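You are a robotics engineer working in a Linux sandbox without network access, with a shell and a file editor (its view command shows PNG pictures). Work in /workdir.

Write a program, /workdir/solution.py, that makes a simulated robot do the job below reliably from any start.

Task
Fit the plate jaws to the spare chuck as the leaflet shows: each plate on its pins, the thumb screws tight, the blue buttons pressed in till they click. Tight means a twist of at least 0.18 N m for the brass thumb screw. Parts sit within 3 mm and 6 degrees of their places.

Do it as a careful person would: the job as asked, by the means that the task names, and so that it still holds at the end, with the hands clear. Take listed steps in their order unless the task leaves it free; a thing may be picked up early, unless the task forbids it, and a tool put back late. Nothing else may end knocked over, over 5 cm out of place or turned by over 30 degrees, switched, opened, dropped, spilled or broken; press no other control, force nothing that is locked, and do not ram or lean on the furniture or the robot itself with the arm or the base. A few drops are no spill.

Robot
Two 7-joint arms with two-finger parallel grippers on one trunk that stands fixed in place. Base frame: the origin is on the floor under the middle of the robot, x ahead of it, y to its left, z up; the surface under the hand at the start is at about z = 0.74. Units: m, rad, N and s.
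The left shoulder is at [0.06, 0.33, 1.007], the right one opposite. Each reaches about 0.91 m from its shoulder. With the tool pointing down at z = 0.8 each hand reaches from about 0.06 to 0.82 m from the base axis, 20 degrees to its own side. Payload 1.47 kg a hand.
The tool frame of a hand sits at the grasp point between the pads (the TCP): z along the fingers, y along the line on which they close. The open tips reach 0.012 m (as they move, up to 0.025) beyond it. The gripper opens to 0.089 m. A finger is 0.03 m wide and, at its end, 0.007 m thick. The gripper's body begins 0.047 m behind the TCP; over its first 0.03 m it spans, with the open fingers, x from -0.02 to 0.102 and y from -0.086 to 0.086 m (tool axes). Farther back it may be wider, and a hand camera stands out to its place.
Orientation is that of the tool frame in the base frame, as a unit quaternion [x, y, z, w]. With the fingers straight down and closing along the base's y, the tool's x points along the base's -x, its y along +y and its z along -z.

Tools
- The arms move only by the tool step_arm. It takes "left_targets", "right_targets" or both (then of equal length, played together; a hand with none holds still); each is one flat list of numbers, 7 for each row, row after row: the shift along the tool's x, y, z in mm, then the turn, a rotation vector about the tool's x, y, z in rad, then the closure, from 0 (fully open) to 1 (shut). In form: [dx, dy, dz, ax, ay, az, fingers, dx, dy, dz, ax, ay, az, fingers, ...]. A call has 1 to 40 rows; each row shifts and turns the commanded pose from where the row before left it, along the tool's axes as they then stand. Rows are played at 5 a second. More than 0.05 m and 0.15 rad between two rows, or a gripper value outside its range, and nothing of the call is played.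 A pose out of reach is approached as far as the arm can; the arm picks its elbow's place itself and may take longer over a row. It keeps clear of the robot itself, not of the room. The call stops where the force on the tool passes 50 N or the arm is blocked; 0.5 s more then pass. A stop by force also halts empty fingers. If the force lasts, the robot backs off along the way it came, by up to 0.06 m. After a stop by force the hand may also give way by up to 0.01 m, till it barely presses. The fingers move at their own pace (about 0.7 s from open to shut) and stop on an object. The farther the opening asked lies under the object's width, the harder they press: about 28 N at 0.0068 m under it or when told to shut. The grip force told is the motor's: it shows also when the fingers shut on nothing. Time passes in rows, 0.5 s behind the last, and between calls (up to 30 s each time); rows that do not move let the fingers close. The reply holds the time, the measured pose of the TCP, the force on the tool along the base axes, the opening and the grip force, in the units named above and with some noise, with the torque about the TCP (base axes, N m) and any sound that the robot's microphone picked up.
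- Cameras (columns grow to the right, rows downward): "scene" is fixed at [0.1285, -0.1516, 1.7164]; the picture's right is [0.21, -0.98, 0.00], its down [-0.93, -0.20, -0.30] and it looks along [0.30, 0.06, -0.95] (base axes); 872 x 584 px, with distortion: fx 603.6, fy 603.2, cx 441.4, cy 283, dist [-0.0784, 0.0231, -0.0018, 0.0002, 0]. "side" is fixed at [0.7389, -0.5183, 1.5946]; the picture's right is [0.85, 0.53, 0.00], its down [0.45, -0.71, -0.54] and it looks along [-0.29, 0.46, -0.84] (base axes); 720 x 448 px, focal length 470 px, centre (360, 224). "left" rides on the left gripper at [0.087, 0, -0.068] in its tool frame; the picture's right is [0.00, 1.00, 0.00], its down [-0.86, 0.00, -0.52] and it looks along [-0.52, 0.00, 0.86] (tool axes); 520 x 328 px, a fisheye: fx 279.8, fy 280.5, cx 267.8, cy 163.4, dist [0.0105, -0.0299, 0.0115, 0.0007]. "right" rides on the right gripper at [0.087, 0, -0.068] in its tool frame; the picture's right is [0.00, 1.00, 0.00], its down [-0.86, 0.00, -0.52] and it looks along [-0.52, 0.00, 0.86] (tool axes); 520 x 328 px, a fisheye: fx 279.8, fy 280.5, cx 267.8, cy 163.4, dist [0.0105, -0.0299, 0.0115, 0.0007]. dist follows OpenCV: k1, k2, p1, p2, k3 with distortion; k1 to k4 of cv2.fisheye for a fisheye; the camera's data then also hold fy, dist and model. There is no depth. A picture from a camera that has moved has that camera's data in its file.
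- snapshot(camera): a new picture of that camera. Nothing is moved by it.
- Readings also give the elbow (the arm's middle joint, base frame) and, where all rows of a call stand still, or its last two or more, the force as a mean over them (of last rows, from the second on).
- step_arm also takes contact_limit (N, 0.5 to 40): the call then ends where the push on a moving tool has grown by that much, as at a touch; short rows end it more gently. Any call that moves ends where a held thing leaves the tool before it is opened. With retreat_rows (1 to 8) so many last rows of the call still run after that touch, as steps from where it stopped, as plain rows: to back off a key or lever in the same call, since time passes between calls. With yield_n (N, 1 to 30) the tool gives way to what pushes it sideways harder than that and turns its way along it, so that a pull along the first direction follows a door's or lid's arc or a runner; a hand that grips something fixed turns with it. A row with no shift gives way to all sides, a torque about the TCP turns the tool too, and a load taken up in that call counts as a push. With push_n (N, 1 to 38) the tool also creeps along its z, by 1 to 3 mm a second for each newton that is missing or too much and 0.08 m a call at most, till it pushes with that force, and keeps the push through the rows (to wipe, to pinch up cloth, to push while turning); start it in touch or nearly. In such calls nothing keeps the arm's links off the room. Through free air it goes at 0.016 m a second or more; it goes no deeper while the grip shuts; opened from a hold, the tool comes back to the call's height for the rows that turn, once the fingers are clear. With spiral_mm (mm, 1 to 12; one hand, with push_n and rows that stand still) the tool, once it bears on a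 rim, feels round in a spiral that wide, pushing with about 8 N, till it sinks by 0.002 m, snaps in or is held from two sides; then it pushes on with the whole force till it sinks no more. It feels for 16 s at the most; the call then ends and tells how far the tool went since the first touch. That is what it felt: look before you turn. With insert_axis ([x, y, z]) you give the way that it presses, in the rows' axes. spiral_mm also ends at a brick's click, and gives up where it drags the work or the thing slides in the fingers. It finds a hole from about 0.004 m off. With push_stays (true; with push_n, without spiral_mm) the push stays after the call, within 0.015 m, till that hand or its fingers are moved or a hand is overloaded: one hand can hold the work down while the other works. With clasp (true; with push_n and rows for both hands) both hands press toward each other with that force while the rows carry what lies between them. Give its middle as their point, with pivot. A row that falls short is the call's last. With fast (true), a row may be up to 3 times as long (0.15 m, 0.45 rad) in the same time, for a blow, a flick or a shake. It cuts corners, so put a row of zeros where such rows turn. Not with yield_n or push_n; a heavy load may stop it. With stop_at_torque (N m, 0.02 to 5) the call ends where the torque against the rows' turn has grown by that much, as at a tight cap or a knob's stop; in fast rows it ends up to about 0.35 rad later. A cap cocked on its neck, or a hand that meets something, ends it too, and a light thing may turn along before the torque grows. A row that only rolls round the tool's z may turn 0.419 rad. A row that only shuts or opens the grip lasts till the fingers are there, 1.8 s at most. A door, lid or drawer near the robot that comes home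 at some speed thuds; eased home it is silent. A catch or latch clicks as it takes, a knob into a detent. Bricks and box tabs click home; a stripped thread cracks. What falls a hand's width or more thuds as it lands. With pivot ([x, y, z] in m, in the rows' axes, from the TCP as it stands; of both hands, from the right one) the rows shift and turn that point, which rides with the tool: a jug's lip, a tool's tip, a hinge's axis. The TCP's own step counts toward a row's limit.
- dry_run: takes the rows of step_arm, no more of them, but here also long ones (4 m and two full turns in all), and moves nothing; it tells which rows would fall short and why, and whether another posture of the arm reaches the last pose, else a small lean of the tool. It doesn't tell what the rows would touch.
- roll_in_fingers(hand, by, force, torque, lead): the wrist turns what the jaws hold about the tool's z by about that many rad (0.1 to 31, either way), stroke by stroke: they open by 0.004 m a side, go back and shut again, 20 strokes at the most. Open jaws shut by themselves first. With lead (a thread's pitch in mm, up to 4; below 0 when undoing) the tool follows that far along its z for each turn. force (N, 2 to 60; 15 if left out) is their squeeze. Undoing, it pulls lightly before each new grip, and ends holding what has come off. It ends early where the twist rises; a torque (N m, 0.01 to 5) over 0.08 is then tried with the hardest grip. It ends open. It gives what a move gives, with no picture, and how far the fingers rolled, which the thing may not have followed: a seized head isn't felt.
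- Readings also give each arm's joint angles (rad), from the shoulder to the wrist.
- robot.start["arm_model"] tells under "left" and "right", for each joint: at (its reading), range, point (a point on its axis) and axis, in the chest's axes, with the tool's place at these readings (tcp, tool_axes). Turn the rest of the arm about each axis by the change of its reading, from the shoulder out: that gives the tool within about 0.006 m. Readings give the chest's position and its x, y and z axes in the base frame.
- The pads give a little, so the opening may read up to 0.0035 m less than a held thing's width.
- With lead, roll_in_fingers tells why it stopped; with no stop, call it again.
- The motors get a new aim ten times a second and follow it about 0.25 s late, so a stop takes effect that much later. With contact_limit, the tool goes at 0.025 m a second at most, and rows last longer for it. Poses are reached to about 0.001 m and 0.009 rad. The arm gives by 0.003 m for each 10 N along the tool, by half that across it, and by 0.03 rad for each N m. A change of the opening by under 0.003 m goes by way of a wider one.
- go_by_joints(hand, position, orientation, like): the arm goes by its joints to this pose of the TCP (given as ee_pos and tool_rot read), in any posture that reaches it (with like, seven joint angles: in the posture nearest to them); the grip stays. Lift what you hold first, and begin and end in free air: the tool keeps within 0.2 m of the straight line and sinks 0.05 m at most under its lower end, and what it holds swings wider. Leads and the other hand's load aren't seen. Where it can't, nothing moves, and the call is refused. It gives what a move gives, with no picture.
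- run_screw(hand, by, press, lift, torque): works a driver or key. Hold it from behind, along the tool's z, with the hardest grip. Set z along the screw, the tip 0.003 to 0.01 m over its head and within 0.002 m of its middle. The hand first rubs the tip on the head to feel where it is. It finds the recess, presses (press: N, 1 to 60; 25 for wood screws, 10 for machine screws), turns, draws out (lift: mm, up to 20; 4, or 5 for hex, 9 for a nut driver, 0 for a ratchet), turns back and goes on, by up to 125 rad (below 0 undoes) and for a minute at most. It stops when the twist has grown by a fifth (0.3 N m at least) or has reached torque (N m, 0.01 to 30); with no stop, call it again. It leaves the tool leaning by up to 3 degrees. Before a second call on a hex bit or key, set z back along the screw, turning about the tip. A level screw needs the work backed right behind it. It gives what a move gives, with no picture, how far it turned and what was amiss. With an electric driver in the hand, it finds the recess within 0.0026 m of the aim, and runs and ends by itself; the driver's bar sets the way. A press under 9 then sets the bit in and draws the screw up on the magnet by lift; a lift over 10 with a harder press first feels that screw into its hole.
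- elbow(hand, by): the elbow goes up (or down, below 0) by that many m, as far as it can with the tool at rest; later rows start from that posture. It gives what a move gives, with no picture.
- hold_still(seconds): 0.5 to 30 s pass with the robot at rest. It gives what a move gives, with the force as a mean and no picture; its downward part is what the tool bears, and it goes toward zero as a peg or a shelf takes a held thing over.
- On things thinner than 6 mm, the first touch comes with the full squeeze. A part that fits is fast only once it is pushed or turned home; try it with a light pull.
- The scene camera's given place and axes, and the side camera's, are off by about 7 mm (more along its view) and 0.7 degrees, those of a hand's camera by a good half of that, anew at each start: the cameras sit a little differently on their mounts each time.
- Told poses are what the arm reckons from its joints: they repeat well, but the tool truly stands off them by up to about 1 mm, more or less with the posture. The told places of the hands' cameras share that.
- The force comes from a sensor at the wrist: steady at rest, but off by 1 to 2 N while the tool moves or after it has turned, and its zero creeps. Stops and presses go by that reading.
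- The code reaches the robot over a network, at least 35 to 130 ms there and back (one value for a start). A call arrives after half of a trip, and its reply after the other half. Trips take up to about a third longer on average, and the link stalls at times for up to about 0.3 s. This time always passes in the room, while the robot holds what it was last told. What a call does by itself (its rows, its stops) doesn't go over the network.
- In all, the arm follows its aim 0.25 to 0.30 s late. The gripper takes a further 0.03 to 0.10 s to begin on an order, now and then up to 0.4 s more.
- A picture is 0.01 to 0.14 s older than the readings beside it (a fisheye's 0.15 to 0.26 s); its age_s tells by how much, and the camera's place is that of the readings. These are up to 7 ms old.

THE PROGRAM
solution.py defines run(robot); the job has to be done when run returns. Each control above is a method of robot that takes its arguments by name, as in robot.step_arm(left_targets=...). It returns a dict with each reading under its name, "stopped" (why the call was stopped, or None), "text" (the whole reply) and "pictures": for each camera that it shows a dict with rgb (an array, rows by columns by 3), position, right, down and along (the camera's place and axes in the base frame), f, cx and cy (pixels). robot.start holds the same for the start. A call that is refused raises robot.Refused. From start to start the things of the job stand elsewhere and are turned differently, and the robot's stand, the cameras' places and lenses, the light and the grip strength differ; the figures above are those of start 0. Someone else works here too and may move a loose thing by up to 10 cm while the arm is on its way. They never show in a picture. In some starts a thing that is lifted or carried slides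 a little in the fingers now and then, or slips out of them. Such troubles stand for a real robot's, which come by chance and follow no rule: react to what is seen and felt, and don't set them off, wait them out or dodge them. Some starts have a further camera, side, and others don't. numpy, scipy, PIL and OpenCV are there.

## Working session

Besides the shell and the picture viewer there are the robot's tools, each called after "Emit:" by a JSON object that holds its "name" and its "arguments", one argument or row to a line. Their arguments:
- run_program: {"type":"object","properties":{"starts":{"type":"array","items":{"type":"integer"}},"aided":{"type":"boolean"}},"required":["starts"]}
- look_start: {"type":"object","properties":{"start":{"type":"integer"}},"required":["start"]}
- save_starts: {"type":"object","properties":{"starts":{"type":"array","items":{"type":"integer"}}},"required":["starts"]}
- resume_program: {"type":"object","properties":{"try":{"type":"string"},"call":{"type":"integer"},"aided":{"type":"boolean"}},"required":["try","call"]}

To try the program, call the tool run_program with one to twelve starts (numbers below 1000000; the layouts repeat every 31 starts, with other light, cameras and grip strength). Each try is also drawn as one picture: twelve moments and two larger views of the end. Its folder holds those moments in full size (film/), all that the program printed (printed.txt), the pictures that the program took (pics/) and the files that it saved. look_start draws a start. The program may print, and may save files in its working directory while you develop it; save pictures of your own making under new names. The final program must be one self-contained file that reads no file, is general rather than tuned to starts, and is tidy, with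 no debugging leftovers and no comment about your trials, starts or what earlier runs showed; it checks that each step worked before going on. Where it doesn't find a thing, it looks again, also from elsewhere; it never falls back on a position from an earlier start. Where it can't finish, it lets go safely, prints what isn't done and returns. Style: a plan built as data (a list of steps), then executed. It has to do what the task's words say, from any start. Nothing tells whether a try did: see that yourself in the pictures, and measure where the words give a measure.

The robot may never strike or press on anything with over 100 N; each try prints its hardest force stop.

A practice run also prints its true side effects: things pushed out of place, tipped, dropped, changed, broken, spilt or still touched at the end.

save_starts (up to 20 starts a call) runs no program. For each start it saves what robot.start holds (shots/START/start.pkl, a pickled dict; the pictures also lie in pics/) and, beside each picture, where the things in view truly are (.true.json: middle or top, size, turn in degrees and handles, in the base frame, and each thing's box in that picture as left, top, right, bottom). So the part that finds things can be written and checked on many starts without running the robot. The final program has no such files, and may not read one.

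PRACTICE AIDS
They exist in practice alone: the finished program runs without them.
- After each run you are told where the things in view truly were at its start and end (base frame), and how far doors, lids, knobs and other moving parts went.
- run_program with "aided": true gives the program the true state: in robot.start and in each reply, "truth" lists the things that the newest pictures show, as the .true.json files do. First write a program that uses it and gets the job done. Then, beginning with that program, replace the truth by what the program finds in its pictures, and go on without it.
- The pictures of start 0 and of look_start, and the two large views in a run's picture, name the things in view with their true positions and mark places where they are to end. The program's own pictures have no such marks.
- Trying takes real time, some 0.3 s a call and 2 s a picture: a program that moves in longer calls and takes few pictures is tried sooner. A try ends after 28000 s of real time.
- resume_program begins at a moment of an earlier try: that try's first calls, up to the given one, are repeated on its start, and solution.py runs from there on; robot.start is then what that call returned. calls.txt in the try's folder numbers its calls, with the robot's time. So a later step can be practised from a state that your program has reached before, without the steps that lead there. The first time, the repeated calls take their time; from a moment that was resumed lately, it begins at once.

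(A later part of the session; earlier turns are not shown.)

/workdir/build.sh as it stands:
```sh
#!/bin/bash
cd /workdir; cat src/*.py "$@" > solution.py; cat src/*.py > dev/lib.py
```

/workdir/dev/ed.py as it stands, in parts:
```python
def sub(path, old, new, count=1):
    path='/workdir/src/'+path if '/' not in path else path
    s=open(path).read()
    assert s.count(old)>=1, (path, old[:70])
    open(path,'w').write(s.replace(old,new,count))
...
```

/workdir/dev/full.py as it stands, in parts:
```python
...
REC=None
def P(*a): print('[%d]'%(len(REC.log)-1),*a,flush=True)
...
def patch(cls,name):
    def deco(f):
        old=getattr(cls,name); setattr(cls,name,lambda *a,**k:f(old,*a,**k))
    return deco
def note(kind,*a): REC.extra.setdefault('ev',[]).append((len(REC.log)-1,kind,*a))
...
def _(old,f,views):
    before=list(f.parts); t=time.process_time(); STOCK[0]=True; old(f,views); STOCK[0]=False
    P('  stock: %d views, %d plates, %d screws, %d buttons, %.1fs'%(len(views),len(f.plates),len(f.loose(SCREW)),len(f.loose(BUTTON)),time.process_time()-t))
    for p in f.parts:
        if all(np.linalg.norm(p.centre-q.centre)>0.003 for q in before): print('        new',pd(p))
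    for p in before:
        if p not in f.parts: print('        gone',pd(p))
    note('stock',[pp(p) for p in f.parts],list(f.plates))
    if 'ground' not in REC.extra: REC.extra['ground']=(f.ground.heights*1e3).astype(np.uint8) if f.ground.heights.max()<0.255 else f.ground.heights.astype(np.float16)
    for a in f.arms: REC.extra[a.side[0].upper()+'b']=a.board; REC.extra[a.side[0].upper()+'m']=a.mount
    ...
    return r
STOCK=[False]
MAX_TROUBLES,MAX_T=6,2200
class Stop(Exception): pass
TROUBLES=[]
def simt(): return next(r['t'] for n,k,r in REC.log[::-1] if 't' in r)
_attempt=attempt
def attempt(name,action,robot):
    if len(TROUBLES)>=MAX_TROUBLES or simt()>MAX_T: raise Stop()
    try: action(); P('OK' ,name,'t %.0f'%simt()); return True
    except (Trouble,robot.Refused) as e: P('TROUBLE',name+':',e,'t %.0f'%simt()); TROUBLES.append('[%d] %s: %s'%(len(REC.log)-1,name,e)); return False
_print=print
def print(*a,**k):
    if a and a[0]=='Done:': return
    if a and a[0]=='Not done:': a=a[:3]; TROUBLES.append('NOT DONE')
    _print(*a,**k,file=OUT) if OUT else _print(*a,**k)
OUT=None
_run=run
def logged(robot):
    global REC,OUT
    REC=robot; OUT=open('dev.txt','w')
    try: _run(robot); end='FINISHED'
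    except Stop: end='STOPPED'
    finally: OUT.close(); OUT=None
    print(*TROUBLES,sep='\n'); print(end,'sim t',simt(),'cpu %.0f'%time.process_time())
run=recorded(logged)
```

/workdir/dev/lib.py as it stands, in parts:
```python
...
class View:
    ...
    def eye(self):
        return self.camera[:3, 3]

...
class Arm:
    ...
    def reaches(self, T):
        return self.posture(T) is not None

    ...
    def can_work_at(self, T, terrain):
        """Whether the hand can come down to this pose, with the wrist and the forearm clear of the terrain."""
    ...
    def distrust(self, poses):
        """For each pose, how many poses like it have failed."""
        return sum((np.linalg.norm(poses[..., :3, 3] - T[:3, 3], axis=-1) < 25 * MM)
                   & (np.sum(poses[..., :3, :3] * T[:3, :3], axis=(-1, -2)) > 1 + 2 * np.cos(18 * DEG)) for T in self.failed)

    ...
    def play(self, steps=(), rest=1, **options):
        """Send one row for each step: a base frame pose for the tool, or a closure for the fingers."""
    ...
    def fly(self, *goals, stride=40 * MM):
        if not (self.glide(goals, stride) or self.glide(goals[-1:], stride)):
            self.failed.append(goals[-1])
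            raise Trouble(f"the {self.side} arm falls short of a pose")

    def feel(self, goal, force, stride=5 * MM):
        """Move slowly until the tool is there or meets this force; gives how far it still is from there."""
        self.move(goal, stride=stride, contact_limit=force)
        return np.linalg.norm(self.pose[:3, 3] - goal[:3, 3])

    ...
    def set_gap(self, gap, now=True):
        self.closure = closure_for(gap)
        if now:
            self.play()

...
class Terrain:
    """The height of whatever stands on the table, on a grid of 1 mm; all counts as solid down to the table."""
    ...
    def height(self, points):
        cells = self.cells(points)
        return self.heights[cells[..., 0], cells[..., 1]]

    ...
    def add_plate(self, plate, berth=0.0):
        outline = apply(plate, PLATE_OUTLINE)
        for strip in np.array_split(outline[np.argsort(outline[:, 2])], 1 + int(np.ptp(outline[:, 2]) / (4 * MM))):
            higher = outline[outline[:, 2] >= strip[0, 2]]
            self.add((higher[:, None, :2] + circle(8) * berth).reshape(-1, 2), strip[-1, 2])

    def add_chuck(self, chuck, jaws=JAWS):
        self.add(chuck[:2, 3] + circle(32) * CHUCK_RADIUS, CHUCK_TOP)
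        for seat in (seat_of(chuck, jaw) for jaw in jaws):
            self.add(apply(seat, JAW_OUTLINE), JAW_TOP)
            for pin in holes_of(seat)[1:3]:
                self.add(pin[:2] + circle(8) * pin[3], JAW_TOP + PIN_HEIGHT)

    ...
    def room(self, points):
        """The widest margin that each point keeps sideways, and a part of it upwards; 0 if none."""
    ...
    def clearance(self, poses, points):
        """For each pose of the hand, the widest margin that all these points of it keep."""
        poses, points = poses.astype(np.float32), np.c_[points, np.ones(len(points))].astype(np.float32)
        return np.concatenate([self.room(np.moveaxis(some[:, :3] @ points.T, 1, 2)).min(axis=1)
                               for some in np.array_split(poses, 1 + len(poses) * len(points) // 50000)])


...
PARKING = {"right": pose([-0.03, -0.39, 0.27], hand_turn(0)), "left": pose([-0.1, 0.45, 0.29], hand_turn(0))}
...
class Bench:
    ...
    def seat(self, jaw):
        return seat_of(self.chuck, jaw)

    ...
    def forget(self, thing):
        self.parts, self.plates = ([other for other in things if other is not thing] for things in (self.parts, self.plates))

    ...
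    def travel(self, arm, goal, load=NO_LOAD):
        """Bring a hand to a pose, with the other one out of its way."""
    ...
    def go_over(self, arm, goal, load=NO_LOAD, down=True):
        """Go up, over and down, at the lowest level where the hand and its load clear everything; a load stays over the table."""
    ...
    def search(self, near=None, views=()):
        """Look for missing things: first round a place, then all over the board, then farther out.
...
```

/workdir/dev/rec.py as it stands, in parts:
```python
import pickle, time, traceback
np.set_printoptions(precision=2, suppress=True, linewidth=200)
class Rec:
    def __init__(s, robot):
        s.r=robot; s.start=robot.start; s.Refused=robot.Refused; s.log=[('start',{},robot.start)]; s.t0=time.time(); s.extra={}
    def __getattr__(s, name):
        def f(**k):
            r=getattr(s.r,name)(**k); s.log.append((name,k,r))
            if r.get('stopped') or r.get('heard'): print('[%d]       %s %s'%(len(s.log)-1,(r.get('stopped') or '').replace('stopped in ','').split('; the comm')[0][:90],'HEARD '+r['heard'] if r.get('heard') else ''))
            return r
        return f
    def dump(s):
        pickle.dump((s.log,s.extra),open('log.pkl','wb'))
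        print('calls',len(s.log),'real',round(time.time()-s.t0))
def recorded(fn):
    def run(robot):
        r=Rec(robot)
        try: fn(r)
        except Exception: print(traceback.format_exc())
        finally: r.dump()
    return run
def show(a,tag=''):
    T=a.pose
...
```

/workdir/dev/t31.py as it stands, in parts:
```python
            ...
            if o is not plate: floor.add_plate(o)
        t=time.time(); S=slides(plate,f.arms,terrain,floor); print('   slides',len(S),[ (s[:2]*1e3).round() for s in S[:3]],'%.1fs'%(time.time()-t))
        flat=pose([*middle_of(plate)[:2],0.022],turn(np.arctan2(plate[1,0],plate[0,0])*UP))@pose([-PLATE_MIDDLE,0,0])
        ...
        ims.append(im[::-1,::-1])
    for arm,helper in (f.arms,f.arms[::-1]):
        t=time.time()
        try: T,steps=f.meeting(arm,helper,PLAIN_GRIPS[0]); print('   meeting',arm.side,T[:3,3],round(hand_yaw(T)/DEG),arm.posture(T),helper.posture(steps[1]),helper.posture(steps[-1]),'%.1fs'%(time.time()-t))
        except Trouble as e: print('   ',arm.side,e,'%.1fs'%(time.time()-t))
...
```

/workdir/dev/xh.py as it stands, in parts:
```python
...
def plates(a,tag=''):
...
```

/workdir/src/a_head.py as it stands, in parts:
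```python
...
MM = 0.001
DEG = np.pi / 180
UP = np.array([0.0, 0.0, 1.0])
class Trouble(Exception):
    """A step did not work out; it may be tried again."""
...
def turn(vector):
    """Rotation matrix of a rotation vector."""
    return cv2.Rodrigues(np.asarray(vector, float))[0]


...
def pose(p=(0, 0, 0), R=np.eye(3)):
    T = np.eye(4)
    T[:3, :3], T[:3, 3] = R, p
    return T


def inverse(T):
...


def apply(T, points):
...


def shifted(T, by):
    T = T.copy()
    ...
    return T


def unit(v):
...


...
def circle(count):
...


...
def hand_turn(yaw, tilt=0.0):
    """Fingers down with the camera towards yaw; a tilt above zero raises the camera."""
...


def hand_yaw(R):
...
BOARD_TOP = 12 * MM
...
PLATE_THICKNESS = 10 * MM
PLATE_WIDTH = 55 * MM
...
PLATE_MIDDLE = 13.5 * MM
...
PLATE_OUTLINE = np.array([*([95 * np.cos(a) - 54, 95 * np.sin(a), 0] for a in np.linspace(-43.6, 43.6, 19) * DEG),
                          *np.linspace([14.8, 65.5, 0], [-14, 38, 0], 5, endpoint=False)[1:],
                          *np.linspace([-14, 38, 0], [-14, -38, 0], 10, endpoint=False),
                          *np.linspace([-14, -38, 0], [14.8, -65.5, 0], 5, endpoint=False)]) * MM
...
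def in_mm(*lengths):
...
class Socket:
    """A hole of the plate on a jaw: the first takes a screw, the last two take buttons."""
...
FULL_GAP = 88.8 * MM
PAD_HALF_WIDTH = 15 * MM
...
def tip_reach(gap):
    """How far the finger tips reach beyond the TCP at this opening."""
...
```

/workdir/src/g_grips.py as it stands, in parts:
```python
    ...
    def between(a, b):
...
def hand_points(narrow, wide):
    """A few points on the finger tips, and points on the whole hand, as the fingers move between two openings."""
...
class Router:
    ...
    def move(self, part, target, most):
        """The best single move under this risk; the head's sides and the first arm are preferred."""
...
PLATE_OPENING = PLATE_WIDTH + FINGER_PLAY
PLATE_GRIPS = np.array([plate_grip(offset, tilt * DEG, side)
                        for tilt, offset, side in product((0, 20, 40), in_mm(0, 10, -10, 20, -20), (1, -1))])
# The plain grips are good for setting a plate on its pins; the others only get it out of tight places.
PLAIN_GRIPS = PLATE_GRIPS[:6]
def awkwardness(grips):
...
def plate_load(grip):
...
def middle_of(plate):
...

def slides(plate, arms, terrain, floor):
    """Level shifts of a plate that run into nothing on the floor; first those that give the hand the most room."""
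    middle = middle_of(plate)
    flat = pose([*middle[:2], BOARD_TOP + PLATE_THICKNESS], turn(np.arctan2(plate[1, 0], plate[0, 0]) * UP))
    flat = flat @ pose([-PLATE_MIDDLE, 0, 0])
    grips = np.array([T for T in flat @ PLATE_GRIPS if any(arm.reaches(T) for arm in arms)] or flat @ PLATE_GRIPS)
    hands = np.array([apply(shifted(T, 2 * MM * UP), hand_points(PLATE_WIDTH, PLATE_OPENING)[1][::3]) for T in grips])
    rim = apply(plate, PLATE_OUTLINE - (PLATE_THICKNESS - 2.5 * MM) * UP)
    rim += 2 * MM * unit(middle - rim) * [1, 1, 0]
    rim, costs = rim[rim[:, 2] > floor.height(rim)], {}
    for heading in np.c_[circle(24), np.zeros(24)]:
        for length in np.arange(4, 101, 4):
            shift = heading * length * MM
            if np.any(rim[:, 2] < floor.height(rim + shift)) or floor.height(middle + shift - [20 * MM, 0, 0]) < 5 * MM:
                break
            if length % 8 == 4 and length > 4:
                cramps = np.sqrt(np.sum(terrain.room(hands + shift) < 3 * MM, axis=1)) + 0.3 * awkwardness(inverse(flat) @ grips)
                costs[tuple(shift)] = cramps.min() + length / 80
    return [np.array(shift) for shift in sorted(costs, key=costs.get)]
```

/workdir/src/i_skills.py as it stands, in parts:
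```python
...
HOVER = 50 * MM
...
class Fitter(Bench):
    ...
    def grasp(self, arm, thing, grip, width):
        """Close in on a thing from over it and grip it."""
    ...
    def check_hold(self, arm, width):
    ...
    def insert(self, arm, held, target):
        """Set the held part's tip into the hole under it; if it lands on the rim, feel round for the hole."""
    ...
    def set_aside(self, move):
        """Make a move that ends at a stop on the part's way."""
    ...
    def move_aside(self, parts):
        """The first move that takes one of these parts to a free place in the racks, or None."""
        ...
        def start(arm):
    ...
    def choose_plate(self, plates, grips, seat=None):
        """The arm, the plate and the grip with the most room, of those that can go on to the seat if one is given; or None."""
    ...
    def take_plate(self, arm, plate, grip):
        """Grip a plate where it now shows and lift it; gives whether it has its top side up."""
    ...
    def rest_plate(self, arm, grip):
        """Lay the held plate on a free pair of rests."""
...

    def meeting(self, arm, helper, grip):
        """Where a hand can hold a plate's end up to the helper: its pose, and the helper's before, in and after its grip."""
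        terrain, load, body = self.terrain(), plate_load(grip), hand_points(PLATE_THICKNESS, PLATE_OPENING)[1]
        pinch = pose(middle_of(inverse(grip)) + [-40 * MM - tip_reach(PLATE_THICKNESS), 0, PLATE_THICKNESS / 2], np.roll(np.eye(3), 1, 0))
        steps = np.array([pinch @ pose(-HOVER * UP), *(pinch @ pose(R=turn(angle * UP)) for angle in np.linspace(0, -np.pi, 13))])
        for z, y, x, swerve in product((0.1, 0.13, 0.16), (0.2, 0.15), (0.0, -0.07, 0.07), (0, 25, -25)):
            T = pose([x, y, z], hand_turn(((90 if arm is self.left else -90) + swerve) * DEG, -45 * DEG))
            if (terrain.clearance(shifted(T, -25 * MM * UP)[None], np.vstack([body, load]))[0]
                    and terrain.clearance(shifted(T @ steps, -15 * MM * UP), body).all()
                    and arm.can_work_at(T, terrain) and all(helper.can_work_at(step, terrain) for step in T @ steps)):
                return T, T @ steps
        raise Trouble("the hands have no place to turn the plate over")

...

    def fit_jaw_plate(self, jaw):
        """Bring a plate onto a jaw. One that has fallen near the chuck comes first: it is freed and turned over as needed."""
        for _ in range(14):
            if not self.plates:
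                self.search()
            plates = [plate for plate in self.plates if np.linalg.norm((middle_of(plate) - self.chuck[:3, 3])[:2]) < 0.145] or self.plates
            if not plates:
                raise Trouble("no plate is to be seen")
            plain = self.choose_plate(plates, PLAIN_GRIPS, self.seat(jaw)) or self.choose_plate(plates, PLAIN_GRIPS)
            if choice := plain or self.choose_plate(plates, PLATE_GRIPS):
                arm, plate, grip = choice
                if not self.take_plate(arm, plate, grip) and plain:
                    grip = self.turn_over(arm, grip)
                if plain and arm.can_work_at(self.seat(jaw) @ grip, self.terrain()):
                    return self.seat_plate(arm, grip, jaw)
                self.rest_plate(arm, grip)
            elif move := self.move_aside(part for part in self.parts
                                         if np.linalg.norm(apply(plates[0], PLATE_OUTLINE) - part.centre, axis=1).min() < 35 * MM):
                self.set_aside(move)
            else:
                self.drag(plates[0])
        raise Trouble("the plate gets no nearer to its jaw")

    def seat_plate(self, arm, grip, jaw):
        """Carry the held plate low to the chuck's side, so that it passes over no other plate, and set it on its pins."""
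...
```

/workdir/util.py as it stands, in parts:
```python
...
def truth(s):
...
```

```bash
cd /workdir && python - <<'E'
import sys; sys.path.insert(0,'dev')
from ed import *
between('g_grips.py','def slides(','\n\n\n' if False else None,'''def slides(plate, arms, terrain, floor):
    """Level shifts of a plate that run into nothing on the floor, the best first; each with whether a grip fits after it."""
    middle = middle_of(plate)
    flat = pose([*middle[:2], BOARD_TOP + PLATE_THICKNESS], turn(np.arctan2(plate[1, 0], plate[0, 0]) * UP))
    grips = flat @ pose([-PLATE_MIDDLE, 0, 2 * MM]) @ PLATE_GRIPS
    unease = 0.3 * awkwardness(PLATE_GRIPS) + 20 * np.array([not any(arm.reaches(T) for arm in arms) for T in grips])
    hands = np.array([apply(T, hand_points(PLATE_WIDTH, PLATE_OPENING)[1][::2]) for T in grips])
    rim = apply(plate, PLATE_OUTLINE - (PLATE_THICKNESS - 2.5 * MM) * UP)
    rim += 2 * MM * unit(middle - rim) * [1, 1, 0]
    rim, found = rim[rim[:, 2] > floor.height(rim)], []
    for heading in np.c_[circle(24), np.zeros(24)]:
        for length in range(4, 101, 4):
            shift = heading * length * MM
            if np.any(rim[:, 2] < floor.height(rim + shift)) or floor.height(middle + shift - [20 * MM, 0, 0]) < 5 * MM:
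                break
            if length % 8 == 4 and length > 4:
                rooms = terrain.room(hands + shift)
                costs = np.sqrt(np.sum(rooms < 5 * MM, axis=1)) + 10 * np.any(rooms < 2 * MM, axis=1) + unease
                found.append((costs.min() + length / 80, shift, costs.min() < 10))
    return [slide[1:] for slide in sorted(found, key=lambda slide: slide[0])]


''')
sub('g_grips.py','in_mm(0, 10, -10, 20, -20), (1, -1))','in_mm(0, 10, -10, 20, -20, 30, -30), (1, -1))')
between('i_skills.py','    def meeting(self','    def fit_jaw_plate','''    def meeting(self, grip):
        """Where the left hand can hold a plate's end up to the right one: its pose, and the other's before and in the roll."""
        terrain, body = self.terrain(), hand_points(PLATE_THICKNESS, PLATE_OPENING)[1]
        end = middle_of(inverse(grip)) + [-40 * MM - tip_reach(PLATE_THICKNESS), 0, PLATE_THICKNESS / 2]
        pinch = pose(end, np.roll(np.eye(3), 1, axis=0))
        steps = np.array([pinch @ pose(-HOVER * UP), *(pinch @ pose(R=turn(angle * UP)) for angle in np.linspace(0, -np.pi, 13))])
        for z, y, x, yaw in product((0.125, 0.155), (0.2, 0.15), (0.0, -0.07, 0.07), (70, 60, 80)):
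            T = pose([x, y, z], hand_turn(yaw * DEG, -70 * DEG))
            if (terrain.clearance(shifted(T, -10 * MM * UP)[None], np.vstack([body, plate_load(grip)])).all()
                    and self.left.can_work_at(T, terrain) and all(self.right.can_work_at(step, terrain) for step in T @ steps)):
                return T, T @ steps
        raise Trouble("the hands have no place to turn the plate over")

    def turn_over(self, grip):
        """The right hand takes the left one's plate by its end, rolls it over and gives it back; gives the new grip."""
        left, right = self.left, self.right
        holding, (waiting, pinch, *roll) = self.meeting(grip)
        self.travel(left, holding, plate_load(grip))
        right.set_gap(40 * MM, now=False)
        self.go_over(right, waiting)
        try:
            self.grasp(right, None, pinch, PLATE_THICKNESS)
            left.set_gap(FULL_GAP)
            left.fly(holding @ pose(-HOVER * UP), stride=15 * MM)
            right.play(right.board @ roll)
            self.check_hold(right, PLATE_THICKNESS)
            self.grasp(left, None, holding @ pose(-MM * UP), PLATE_WIDTH)
        finally:
            right.set_gap(40 * MM)
            right.move(right.pose @ pose(-HOVER * UP), stride=15 * MM)
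            self.go_over(right, PARKING["right"])
        return pose([2 * PLATE_MIDDLE, 0, MM], turn(np.pi * UP)) @ grip

    def drag(self, plate, shifts):
        """Press the shut fingers on a plate and slide it, by the first of these shifts for which the hand has room."""
        terrain, body = self.terrain([plate]), hand_points(0, 0)[1]
        presses = np.array([pose(apply(plate, [PLATE_MIDDLE, y, 0]), hand_turn(yaw * DEG, tilt * DEG))
                            @ pose([PAD_HALF_WIDTH * (tilt > 0), 0, -tip_reach(0)])
                            for y, tilt, yaw in product(in_mm(0, 20, -20, 40, -40), (0, 25), range(0, 360, 45))])
        for shift in shifts:
            rooms = np.min([terrain.clearance(shifted(presses, share * shift + 5 * MM * UP), body) for share in (0, 0.5, 1)], axis=0)
            for press, arm in product(presses[rooms > 2 * MM], self.hands()):
                if not arm.distrust(press) and all(arm.can_work_at(T, terrain) for T in (press, shifted(press, shift))):
                    arm.set_gap(0, now=False)
                    self.travel(arm, shifted(press, 25 * MM * UP))
                    self.forget(plate)
                    arm.feel(shifted(press, -10 * MM * UP), 4)
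                    arm.move(shifted(arm.pose, shift), stride=4 * MM, push_n=9, insert_axis=(-arm.pose[2, :3]).tolist())
                    arm.move(shifted(arm.pose, HOVER * UP), stride=15 * MM)
                    self.search(middle_of(plate) + shift)
                    return True
        return False

    def make_room(self, plate):
        """For a plate that cannot be gripped: move a small part away, slide the plate, or take another off its jaw again."""
        outline, floor = apply(plate, PLATE_OUTLINE), Terrain(self.ground.heights)
        if move := self.move_aside(part for part in self.parts if np.linalg.norm(outline - part.centre, axis=1).min() < 35 * MM):
            return self.set_aside(move)
        floor.add_chuck(self.chuck, jaws=())
        for other in self.plates:
            if other is not plate:
                floor.add_plate(other)
        ways = slides(plate, self.arms, self.terrain([plate]), floor)[:16]
        if self.drag(plate, [shift for shift, good in ways if good]):
            return None
        for jaw in sorted(self.seated, key=lambda jaw: np.linalg.norm(self.seat(jaw)[:3, 3] - middle_of(plate) - [0, 0.03, 0])):
            if Socket(jaw, 0) not in self.depths:
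                self.seated.remove(jaw)
                self.plates.insert(0, self.seat(jaw))
                if choice := self.choose_plate(self.plates[:1], PLAIN_GRIPS):
                    self.take_plate(*choice)
                    self.rest_plate(choice[0], choice[2])
                raise Trouble(f"the {jaw} plate had to come off again to make room")
        if not self.drag(plate, [shift for shift, _ in ways]):
            raise Trouble("a plate can neither be gripped nor slid")

''')
between('i_skills.py','                if not self.take_plate(arm, plate, grip) and plain:','        raise Trouble("the plate gets no nearer','''                ready = self.take_plate(arm, plate, grip)
                if plain and not ready and arm is self.left:
                    grip, ready = self.turn_over(grip), True
                if plain and ready and arm.can_work_at(self.seat(jaw) @ grip, self.terrain()):
                    return self.seat_plate(arm, grip, jaw)
                self.rest_plate(arm, grip)
            else:
                self.make_room(plates[0])
''')
s=open('dev/full.py').read()
s=s.replace("STOCK=[False]\n","""STOCK=[False]
def true_plates():
    r=next((r for n,k,r in REC.log[::-1] if 'truth' in r),None)
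    if r is None: return ''
    T=r['truth']; T=T['things'] if isinstance(T,dict) else T; B=REC.extra['Lb'][:3,3]
    return ' | '.join('%s t%s y%s'%(((np.array(t['centre'])-B)*1e3).round(),t.get('tilt'),t['yaw']) for t in T if 'plate' in t['name'] and (t.get('tilt') or t['centre'][1]-B[1]<0.14))
def ppl(T): return '%s tilt %.0f yaw %.0f'%((middle_of(T)*1e3).round(),np.arccos(min(T[2,2],1))/DEG,np.arctan2(T[1,0],T[0,0])/DEG)
@patch(Fitter,'take_plate')
def _(old,f,arm,plate,grip):
    P('  take plate',arm.side,ppl(plate),'offset %.0f tilt %.0f'%(grip[1,3]*1e3,np.arcsin(grip[2,0])/DEG),'yaw %.0f'%(hand_yaw(plate@grip)/DEG),'t',arm.reply['t']); r=old(f,arm,plate,grip)
    if not r: P('    FLIPPED')
    return r
for _n in ('rest_plate','turn_over','make_room','seat_plate'):
    def _mk(n):
        @patch(Fitter,n)
        def _(old,f,*a):
            P('  '+n,ppl(a[0]) if n=='make_room' else '','t %.0f'%simt())
            try: return old(f,*a)
            finally: P('    true',true_plates())
    _mk(_n)
@patch(Fitter,'drag')
def _(old,f,plate,shifts):
    P('  drag',[(s[:2]*1e3).round() for s in shifts[:3]]); return old(f,plate,shifts)
""")
s=s.replace("    note('stock',","    for p in f.plates:\n        if middle_of(p)[1]<0.135 or p[2,2]<0.998: print('        plate',ppl(p))\n    note('stock',")
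open('dev/full.py','w').write(s)
from util import *
keys={}
for n in (5,11,15,23,28,30,1,14):
    c=sorted(t['centre'] for t in truth(n) if 'plate' in t['name']); keys[n]=c[0][:2]
print(keys)
open('dev/x5.py','w').write('''
# test fixture: open the fingers at a chosen place of one plate's way
KEYS=%r
CASES={5:('far',(6,0,18)),11:('near',(6,0,18)),15:('left',(8,0,18)),23:('right',(8,0,18)),28:('far',(30,50,25)),30:('right',(-130,10,25)),1:('near',(30,-50,25)),14:('far',(10,10,25))}
'''%keys+'''
def which():
    T=REC.start['truth']; T=T['things'] if isinstance(T,dict) else T
    cs=np.array([t['centre'][:2] for t in T if 'plate' in t['name']])
    return min(KEYS,key=lambda n:np.linalg.norm(cs-KEYS[n],axis=1).min())
DROPPED=[]
@patch(Fitter,'set_on_pins')
def _(old,f,arm,held,seat):
    jaw,at=CASES[which()]
    if not DROPPED and np.linalg.norm(seat[:3,3]-f.seat(jaw)[:3,3])<0.01:
        DROPPED.append(1); arm.fly(seat@pose(np.array(at)*MM)@inverse(held)); arm.set_gap(75*MM); arm.play(rest=3); arm.set_gap(0)
        P('DROPPED',which(),jaw,at,true_plates()); raise Trouble('test drop')
    return old(f,arm,held,seat)
_make_plan=make_plan
def make_plan(f):
    p=_make_plan(f); return p[:7]+p[-2:]
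MAX_TROUBLES,MAX_T=7,900
''')
E
./build.sh && sed -i 's/for arm,helper in (f.arms,f.arms\[::-1\]):/for arm,helper in (f.arms[::-1],):/; s/f.meeting(arm,helper,PLAIN_GRIPS\[0\])/f.meeting(PLAIN_GRIPS[0])/; s/S=slides(plate,f.arms,terrain,floor);/S=slides(plate,f.arms,terrain,floor); print([g for _,g in S[:3]]); S=[s for s,_ in S];/' dev/t31.py && (cd dev; python t31.py) && ./build.sh dev/rec.py dev/full.py dev/x5.py && python -c "import solution"
```

```text
{5: [0.423, 0.03], 11: [0.323, 0.13], 15: [0.323, 0.18], 23: [0.323, 0.179], 28: [0.423, 0.18], 30: [0.373, 0.18], 1: [0.373, 0.18], 14: [0.523, 0.13]}
034_start38 [ 4.24 90.15 22.41] grip None 0.0s
[np.True_, np.True_, np.True_]
   slides 41 [array([-68.,   0.]), array([-60.,   0.]), array([-97., -26.])] 0.1s
      after ('left', np.float64(0.0), 0)
      after ('right', np.float64(0.0), 20)
      after ('left', np.float64(0.0), 0)
034_start38 [106.75  67.28  22.69] grip ('left', np.float64(-0.01), np.float64(20.0)) 0.0s
[np.False_, np.False_, np.False_]
   slides 21 [array([-10.,   6.]), array([-8.,  8.]), array([-6., 10.])] 0.1s
      after None
      after None
      after None
   meeting left [0.   0.2  0.12] 70 [-0.24  0.56  0.    1.9   0.89  1.64  0.55] [0.88 0.49 0.   1.62 0.18 0.7  1.11] [ 0.88  0.49  0.    1.62  0.18  0.7  -2.03] 0.1s
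034_start0 [-13.39  94.96  30.8 ] grip ('left', np.float64(-0.03), np.float64(0.0)) 0.0s
[np.True_, np.True_, np.True_]
   slides 88 [array([-22.,  38.]), array([-26.,  45.]), array([-18.,  31.])] 0.2s
      after ('left', np.float64(0.0), 0)
      after ('left', np.float64(0.0), 0)
      after ('left', np.float64(0.0), 20)
   meeting left [0.   0.2  0.12] 70 [0.07 0.52 0.   1.98 1.14 1.45 0.62] [0.7  0.16 0.   2.09 0.31 0.61 0.82] [ 0.7   0.16  0.    2.09  0.31  0.61 -2.32] 0.1s
034_start5 [-112.77   -1.19   32.29] grip None 0.0s
[np.True_, np.True_, np.True_]
   slides 93 [array([ 0., 92.]), array([ 0., 84.]), array([26., 97.])] 0.2s
      after ('left', np.float64(0.01), 20)
      after ('left', np.float64(0.02), 20)
      after ('left', np.float64(0.03), 0)
   meeting left [0.   0.2  0.12] 70 [0.07 0.52 0.   1.99 1.14 1.45 0.62] [0.7  0.16 0.   2.09 0.31 0.61 0.82] [ 0.7   0.16  0.    2.09  0.31  0.61 -2.32] 0.1s
034_start1 [131.     3.53  31.38] grip None 0.0s
[np.False_, np.False_, np.False_]
   slides 102 [array([-14.,  14.]), array([-14.,  24.]), array([-46.,  80.])] 0.2s
      after None
      after None
      after None
   meeting left [0.   0.2  0.12] 70 [-0.27  0.43  0.    2.1   0.87  1.6   0.48] [0.95 0.39 0.   1.78 0.16 0.64 1.19] [ 0.95  0.39  0.    1.78  0.16  0.64 -1.95] 0.1s
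```

```bash
cd /workdir && sed -i "s/14:('far',(10,10,25))/14:('right',(8,0,18))/; s/23: \[0.323, 0.179\], //; s/1: \[0.373, 0.18\], //" dev/x5.py && head -4 dev/x5.py && ./build.sh dev/rec.py dev/full.py dev/x5.py
```

```text
# test fixture: open the fingers at a chosen place of one plate's way
KEYS={5: [0.423, 0.03], 11: [0.323, 0.13], 15: [0.323, 0.18], 28: [0.423, 0.18], 30: [0.373, 0.18], 14: [0.523, 0.13]}
CASES={5:('far',(6,0,18)),11:('near',(6,0,18)),15:('left',(8,0,18)),23:('right',(8,0,18)),28:('far',(30,50,25)),30:('right',(-130,10,25)),1:('near',(30,-50,25)),14:('right',(8,0,18))}
```

Emit:
{"name": "run_program", "arguments": {
  "starts": [5,11,15,28,30,14],
  "aided": true
}}

```text
start 5: the program ran to its end; ended at 880 s after 485 calls; force stops 0; side effects: none; picture: runs/036_start5/film.png
truly, at the start (base frame, m): aluminium jaw plate middle [0.423, 0.123, 0.765], turned -90.0 degrees; aluminium jaw plate middle [0.571, 0.123, 0.765], turned -90.0 degrees; aluminium jaw plate middle [0.423, 0.03, 0.765], turned -90.0 degrees; aluminium jaw plate middle [0.571, 0.03, 0.765], turned -90.0 degrees; brass thumb screw middle [0.526, -0.212, 0.769], turned -77.0 degrees; brass thumb screw middle [0.576, -0.39, 0.769], turned 94.0 degrees; brass thumb screw middle [0.614, -0.189, 0.769], turned -93.0 degrees; brass thumb screw middle [0.507, -0.387, 0.769], turned -82.0 degrees; blue rubber button middle [0.329, -0.124, 0.753], turned 170.0 degrees; blue rubber button middle [0.333, -0.179, 0.753], turned -113.0 degrees; blue rubber button middle [0.37, -0.116, 0.765], turned 75.0 degrees; blue rubber button middle [0.61, -0.055, 0.765], turned -47.0 degrees; blue rubber button middle [0.327, -0.051, 0.753], turned 36.0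 degrees; blue rubber button middle [0.578, -0.139, 0.765], turned 150.0 degrees; blue rubber button middle [0.623, -0.109, 0.765], turned -16.0 degrees; blue rubber button middle [0.38, -0.197, 0.765], turned 68.0 degrees
truly, at the end (base frame, m): aluminium jaw plate middle [0.485, -0.047, 0.817], turned 90.0 degrees; aluminium jaw plate middle [0.553, -0.115, 0.817], turned 0.0 degrees; aluminium jaw plate middle [0.485, -0.183, 0.817], turned -90.0 degrees; aluminium jaw plate middle [0.425, 0.03, 0.765], turned -90.0 degrees; brass thumb screw middle [0.545, -0.265, 0.774], turned -20.0 degrees; brass thumb screw middle [0.576, -0.39, 0.769], turned 94.0 degrees; brass thumb screw middle [0.602, -0.335, 0.774], turned -106.0 degrees; brass thumb screw middle [0.507, -0.387, 0.769], turned -82.0 degrees; blue rubber button middle [0.329, -0.124, 0.753], turned 170.0 degrees; blue rubber button middle [0.333, -0.179, 0.753], turned -113.0 degrees; blue rubber button middle [0.37, -0.116, 0.765], turned 75.0 degrees; blue rubber button middle [0.378, -0.276, 0.774], turned 69.0 degrees; blue rubber button middle [0.327, -0.051, 0.753], turned 36.0 degrees; blue rubber button middle [0.385, -0.354, 0.77], turned 149.0 degrees; blue rubber button middle [0.636, -0.126, 0.761], turned -41.0 degrees; blue rubber button middle [0.38, -0.197, 0.765], turned 68.0 degrees
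[110] set a plate on the pins of the far jaw: test drop
[152] set a plate on the pins of the far jaw: the plate is no longer where it was
[214] set a plate on the pins of the far jaw: the thing has slipped out of the fingers
[252] set a plate on the pins of the far jaw: the thing has slipped out of the fingers
[275] set a plate on the pins of the far jaw: the hand met something on its way down
[296] set a plate on the pins of the far jaw: the left plate had to come off again to make room
[485] set a plate on the pins of the near jaw: the plate gets no nearer to its jaw
STOPPED sim t 879.9 cpu 51
calls 486 real 1339

start 11: the program ran to its end; ended at 495 s after 270 calls; force stops 0; side effects: none; picture: runs/036_start11/film.png
truly, at the start (base frame, m): aluminium jaw plate middle [0.323, 0.223, 0.765], turned -90.0 degrees; aluminium jaw plate middle [0.471, 0.223, 0.765], turned -90.0 degrees; aluminium jaw plate middle [0.323, 0.13, 0.765], turned -90.0 degrees; aluminium jaw plate middle [0.471, 0.13, 0.765], turned -90.0 degrees; brass thumb screw middle [0.248, -0.172, 0.769], turned -145.0 degrees; brass thumb screw middle [0.239, -0.253, 0.757], turned -101.0 degrees; brass thumb screw middle [0.447, -0.263, 0.774], turned 123.0 degrees; brass thumb screw middle [0.293, -0.294, 0.769], turned 59.0 degrees; blue rubber button middle [0.25, 0.069, 0.765], turned 48.0 degrees; blue rubber button middle [0.536, -0.146, 0.765], turned -83.0 degrees; blue rubber button middle [0.385, -0.292, 0.765], turned 145.0 degrees; blue rubber button middle [0.236, 0.005, 0.753], turned 127.0 degrees; blue rubber button middle [0.262, -0.104, 0.765], turned 143.0 degrees; blue rubber button middle [0.519, -0.023, 0.765], turned 173.0 degrees; blue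 rubber button middle [0.495, -0.27, 0.765], turned 106.0 degrees; blue rubber button middle [0.337, 0.077, 0.765], turned -76.0 degrees
truly, at the end (base frame, m): aluminium jaw plate middle [0.453, -0.015, 0.817], turned 0.0 degrees; aluminium jaw plate middle [0.385, 0.053, 0.817], turned 90.0 degrees; aluminium jaw plate middle [0.385, -0.083, 0.817], turned -90.0 degrees; aluminium jaw plate middle [0.317, -0.015, 0.817], turned -180.0 degrees; brass thumb screw middle [0.248, -0.172, 0.769], turned -145.0 degrees; brass thumb screw middle [0.239, -0.253, 0.757], turned -101.0 degrees; brass thumb screw middle [0.447, -0.265, 0.773], turned 123.0 degrees; brass thumb screw middle [0.293, -0.294, 0.769], turned 59.0 degrees; blue rubber button middle [0.226, 0.109, 0.753], turned 74.0 degrees; blue rubber button middle [0.337, -0.149, 0.77], turned -111.0 degrees; blue rubber button middle [0.385, -0.292, 0.765], turned 145.0 degrees; blue rubber button middle [0.503, -0.165, 0.779], turned 111.0 degrees; blue rubber button middle [0.262, -0.104, 0.765], turned 143.0 degrees; blue rubber button middle [0.519, -0.023, 0.765], turned 173.0 degrees; blue rubber button middle [0.495, -0.27, 0.765], turned 106.0 degrees; blue rubber button middle [0.446, -0.165, 0.779], turned -150.0 degrees
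[131] set a plate on the pins of the near jaw: test drop
[168] set a plate on the pins of the near jaw: the left plate had to come off again to make room
FINISHED sim t 495.1 cpu 24
calls 271 real 777

start 15: the program ran to its end; ended at 478 s after 270 calls; force stops 0; side effects: none; picture: runs/036_start15/film.png
truly, at the start (base frame, m): aluminium jaw plate middle [0.323, 0.273, 0.765], turned -90.0 degrees; aluminium jaw plate middle [0.471, 0.273, 0.765], turned -90.0 degrees; aluminium jaw plate middle [0.323, 0.18, 0.765], turned -90.0 degrees; aluminium jaw plate middle [0.471, 0.18, 0.765], turned -90.0 degrees; brass thumb screw middle [0.254, 0.05, 0.769], turned 27.0 degrees; brass thumb screw middle [0.515, -0.086, 0.774], turned -121.0 degrees; brass thumb screw middle [0.401, -0.243, 0.769], turned -150.0 degrees; brass thumb screw middle [0.523, -0.008, 0.769], turned 70.0 degrees; blue rubber button middle [0.321, -0.238, 0.765], turned -160.0 degrees; blue rubber button middle [0.224, -0.063, 0.753], turned -96.0 degrees; blue rubber button middle [0.491, -0.225, 0.765], turned -3.0 degrees; blue rubber button middle [0.387, -0.057, 0.765], turned 172.0 degrees; blue rubber button middle [0.228, 0.004, 0.753], turned 111.0 degrees; blue rubber button middle [0.535, -0.141, 0.765], turned 131.0 degrees; blue rubber button middle [0.52, 0.044, 0.765], turned -168.0 degrees; blue rubber button middle [0.259, -0.255, 0.753], turned -107.0 degrees
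truly, at the end (base frame, m): aluminium jaw plate middle [0.317, 0.035, 0.817], turned -180.0 degrees; aluminium jaw plate middle [0.453, 0.035, 0.817], turned 0.0 degrees; aluminium jaw plate middle [0.386, -0.033, 0.817], turned -90.0 degrees; aluminium jaw plate middle [0.385, 0.103, 0.817], turned 90.0 degrees; brass thumb screw middle [0.254, 0.05, 0.769], turned 27.0 degrees; brass thumb screw middle [0.515, -0.073, 0.761], turned -144.0 degrees; brass thumb screw middle [0.401, -0.243, 0.769], turned -150.0 degrees; brass thumb screw middle [0.523, -0.008, 0.769], turned 70.0 degrees; blue rubber button middle [0.321, -0.238, 0.765], turned -160.0 degrees; blue rubber button middle [0.224, -0.063, 0.753], turned -96.0 degrees; blue rubber button middle [0.491, -0.225, 0.765], turned -3.0 degrees; blue rubber button middle [0.284, -0.152, 0.77], turned -174.0 degrees; blue rubber button middle [0.228, 0.004, 0.753], turned 111.0 degrees; blue rubber button middle [0.337, -0.1, 0.77], turned 160.0 degrees; blue rubber button middle [0.52, 0.044, 0.765], turned -168.0 degrees; blue rubber button middle [0.259, -0.255, 0.753], turned -107.0 degrees
[101] set a plate on the pins of the left jaw: test drop
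[139] set a plate on the pins of the left jaw: no rest is free for the plate
[163] set a plate on the pins of the left jaw: no rest is free for the plate
[184] set a plate on the pins of the left jaw: the plate is no longer where it was
FINISHED sim t 477.9 cpu 24
calls 271 real 657

start 28: the program ran to its end; ended at 363 s after 203 calls; force stops 0; side effects: none; picture: runs/036_start28/film.png
truly, at the start (base frame, m): aluminium jaw plate middle [0.423, 0.273, 0.765], turned -90.0 degrees; aluminium jaw plate middle [0.571, 0.273, 0.765], turned -90.0 degrees; aluminium jaw plate middle [0.423, 0.18, 0.765], turned -90.0 degrees; aluminium jaw plate middle [0.571, 0.18, 0.765], turned -90.0 degrees; brass thumb screw middle [0.331, -0.124, 0.757], turned -79.0 degrees; brass thumb screw middle [0.539, -0.237, 0.769], turned -113.0 degrees; brass thumb screw middle [0.633, -0.018, 0.769], turned -36.0 degrees; brass thumb screw middle [0.643, -0.139, 0.774], turned 147.0 degrees; blue rubber button middle [0.378, -0.01, 0.765], turned -175.0 degrees; blue rubber button middle [0.36, -0.256, 0.753], turned 13.0 degrees; blue rubber button middle [0.372, -0.049, 0.765], turned -38.0 degrees; blue rubber button middle [0.45, -0.237, 0.765], turned -87.0 degrees; blue rubber button middle [0.442, -0.061, 0.765], turned 124.0 degrees; blue rubber button middle [0.368, 0.031, 0.765], turned 160.0 degrees; blue rubber button middle [0.588, -0.025, 0.765], turned -150.0 degrees; blue rubber button middle [0.59, 0.064, 0.765], turned -126.0 degrees
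truly, at the end (base frame, m): aluminium jaw plate middle [0.553, 0.036, 0.817], turned 0.0 degrees; aluminium jaw plate middle [0.417, 0.035, 0.817], turned -180.0 degrees; aluminium jaw plate middle [0.485, 0.103, 0.817], turned 90.0 degrees; aluminium jaw plate middle [0.486, -0.033, 0.817], turned -90.0 degrees; brass thumb screw middle [0.331, -0.124, 0.757], turned -79.0 degrees; brass thumb screw middle [0.539, -0.237, 0.769], turned -113.0 degrees; brass thumb screw middle [0.633, -0.018, 0.769], turned -36.0 degrees; brass thumb screw middle [0.642, -0.139, 0.774], turned 147.0 degrees; blue rubber button middle [0.378, -0.01, 0.765], turned -175.0 degrees; blue rubber button middle [0.36, -0.256, 0.753], turned 13.0 degrees; blue rubber button middle [0.372, -0.049, 0.765], turned -38.0 degrees; blue rubber button middle [0.45, -0.237, 0.765], turned -87.0 degrees; blue rubber button middle [0.437, -0.152, 0.77], turned 65.0 degrees; blue rubber button middle [0.368, 0.031, 0.765], turned 160.0 degrees; blue rubber button middle [0.588, -0.025, 0.765], turned -150.0 degrees; blue rubber button middle [0.545, -0.114, 0.779], turned -126.0 degrees
[110] set a plate on the pins of the far jaw: test drop
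[139] set a plate on the pins of the far jaw: no rest is free for the plate
FINISHED sim t 363.0 cpu 20
calls 204 real 535

start 30: the program ran to its end; ended at 331 s after 173 calls; force stops 0; side effects: none; picture: runs/036_start30/film.png
truly, at the start (base frame, m): aluminium jaw plate middle [0.373, 0.273, 0.765], turned -90.0 degrees; aluminium jaw plate middle [0.521, 0.273, 0.765], turned -90.0 degrees; aluminium jaw plate middle [0.373, 0.18, 0.765], turned -90.0 degrees; aluminium jaw plate middle [0.521, 0.18, 0.765], turned -90.0 degrees; brass thumb screw middle [0.305, 0.09, 0.769], turned -155.0 degrees; brass thumb screw middle [0.588, -0.151, 0.769], turned -57.0 degrees; brass thumb screw middle [0.321, -0.022, 0.769], turned -28.0 degrees; brass thumb screw middle [0.502, -0.071, 0.769], turned -154.0 degrees; blue rubber button middle [0.558, 0.109, 0.765], turned -6.0 degrees; blue rubber button middle [0.583, -0.054, 0.765], turned -58.0 degrees; blue rubber button middle [0.272, -0.078, 0.753], turned 90.0 degrees; blue rubber button middle [0.281, -0.236, 0.753], turned 170.0 degrees; blue rubber button middle [0.585, 0.003, 0.765], turned -41.0 degrees; blue rubber button middle [0.274, -0.117, 0.753], turned 176.0 degrees; blue rubber button middle [0.635, -0.223, 0.753], turned 27.0 degrees; blue rubber button middle [0.413, -0.24, 0.765], turned 169.0 degrees
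truly, at the end (base frame, m): aluminium jaw plate middle [0.367, 0.035, 0.817], turned -180.0 degrees; aluminium jaw plate middle [0.503, 0.035, 0.817], turned 0.0 degrees; aluminium jaw plate middle [0.436, -0.033, 0.817], turned -90.0 degrees; aluminium jaw plate middle [0.435, 0.103, 0.817], turned 90.0 degrees; brass thumb screw middle [0.287, 0.079, 0.754], turned 99.0 degrees; brass thumb screw middle [0.588, -0.151, 0.769], turned -57.0 degrees; brass thumb screw middle [0.321, -0.022, 0.769], turned -28.0 degrees; brass thumb screw middle [0.502, -0.071, 0.769], turned -154.0 degrees; blue rubber button middle [0.558, 0.109, 0.765], turned -6.0 degrees; blue rubber button middle [0.583, -0.054, 0.765], turned -58.0 degrees; blue rubber button middle [0.272, -0.078, 0.753], turned 90.0 degrees; blue rubber button middle [0.281, -0.236, 0.753], turned 170.0 degrees; blue rubber button middle [0.585, 0.003, 0.765], turned -41.0 degrees; blue rubber button middle [0.274, -0.117, 0.753], turned 176.0 degrees; blue rubber button middle [0.635, -0.223, 0.753], turned 27.0 degrees; blue rubber button middle [0.413, -0.24, 0.765], turned 169.0 degrees
[36] set a plate on the pins of the right jaw: the plate is no longer where it was
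[59] set a plate on the pins of the right jaw: test drop
FINISHED sim t 330.6 cpu 19
calls 174 real 485

start 14: the program ran to its end; ended at 456 s after 246 calls; force stops 0; side effects: none; picture: runs/036_start14/film.png
truly, at the start (base frame, m): aluminium jaw plate middle [0.523, 0.223, 0.765], turned -90.0 degrees; aluminium jaw plate middle [0.671, 0.223, 0.765], turned -90.0 degrees; aluminium jaw plate middle [0.523, 0.13, 0.765], turned -90.0 degrees; aluminium jaw plate middle [0.671, 0.13, 0.765], turned -90.0 degrees; brass thumb screw middle [0.732, -0.063, 0.769], turned 36.0 degrees; brass thumb screw middle [0.609, -0.302, 0.757], turned 39.0 degrees; brass thumb screw middle [0.432, -0.189, 0.757], turned -55.0 degrees; brass thumb screw middle [0.71, -0.116, 0.769], turned -70.0 degrees; blue rubber button middle [0.665, -0.107, 0.765], turned 178.0 degrees; blue rubber button middle [0.508, -0.29, 0.765], turned 62.0 degrees; blue rubber button middle [0.485, -0.254, 0.77], turned -90.0 degrees; blue rubber button middle [0.727, -0.001, 0.765], turned -10.0 degrees; blue rubber button middle [0.589, -0.202, 0.77], turned 38.0 degrees; blue rubber button middle [0.457, -0.061, 0.765], turned -61.0 degrees; blue rubber button middle [0.421, -0.133, 0.749], turned 118.0 degrees; blue rubber button middle [0.488, -0.006, 0.765], turned 11.0 degrees
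truly, at the end (base frame, m): aluminium jaw plate middle [0.653, -0.014, 0.817], turned 0.0 degrees; aluminium jaw plate middle [0.517, -0.015, 0.817], turned -180.0 degrees; aluminium jaw plate middle [0.586, -0.083, 0.817], turned -90.0 degrees; aluminium jaw plate middle [0.585, 0.053, 0.817], turned 90.0 degrees; brass thumb screw middle [0.732, -0.063, 0.769], turned 36.0 degrees; brass thumb screw middle [0.609, -0.302, 0.757], turned 39.0 degrees; brass thumb screw middle [0.432, -0.189, 0.757], turned -55.0 degrees; brass thumb screw middle [0.71, -0.116, 0.769], turned -70.0 degrees; blue rubber button middle [0.646, -0.235, 0.779], turned -167.0 degrees; blue rubber button middle [0.508, -0.29, 0.765], turned 62.0 degrees; blue rubber button middle [0.485, -0.254, 0.77], turned -90.0 degrees; blue rubber button middle [0.727, -0.001, 0.765], turned -10.0 degrees; blue rubber button middle [0.589, -0.202, 0.77], turned 38.0 degrees; blue rubber button middle [0.409, -0.02, 0.749], turned -116.0 degrees; blue rubber button middle [0.703, -0.234, 0.779], turned -123.0 degrees; blue rubber button middle [0.537, -0.202, 0.77], turned -4.0 degrees
[89] set a plate on the pins of the right jaw: test drop
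FINISHED sim t 455.7 cpu 21
calls 247 real 708
```

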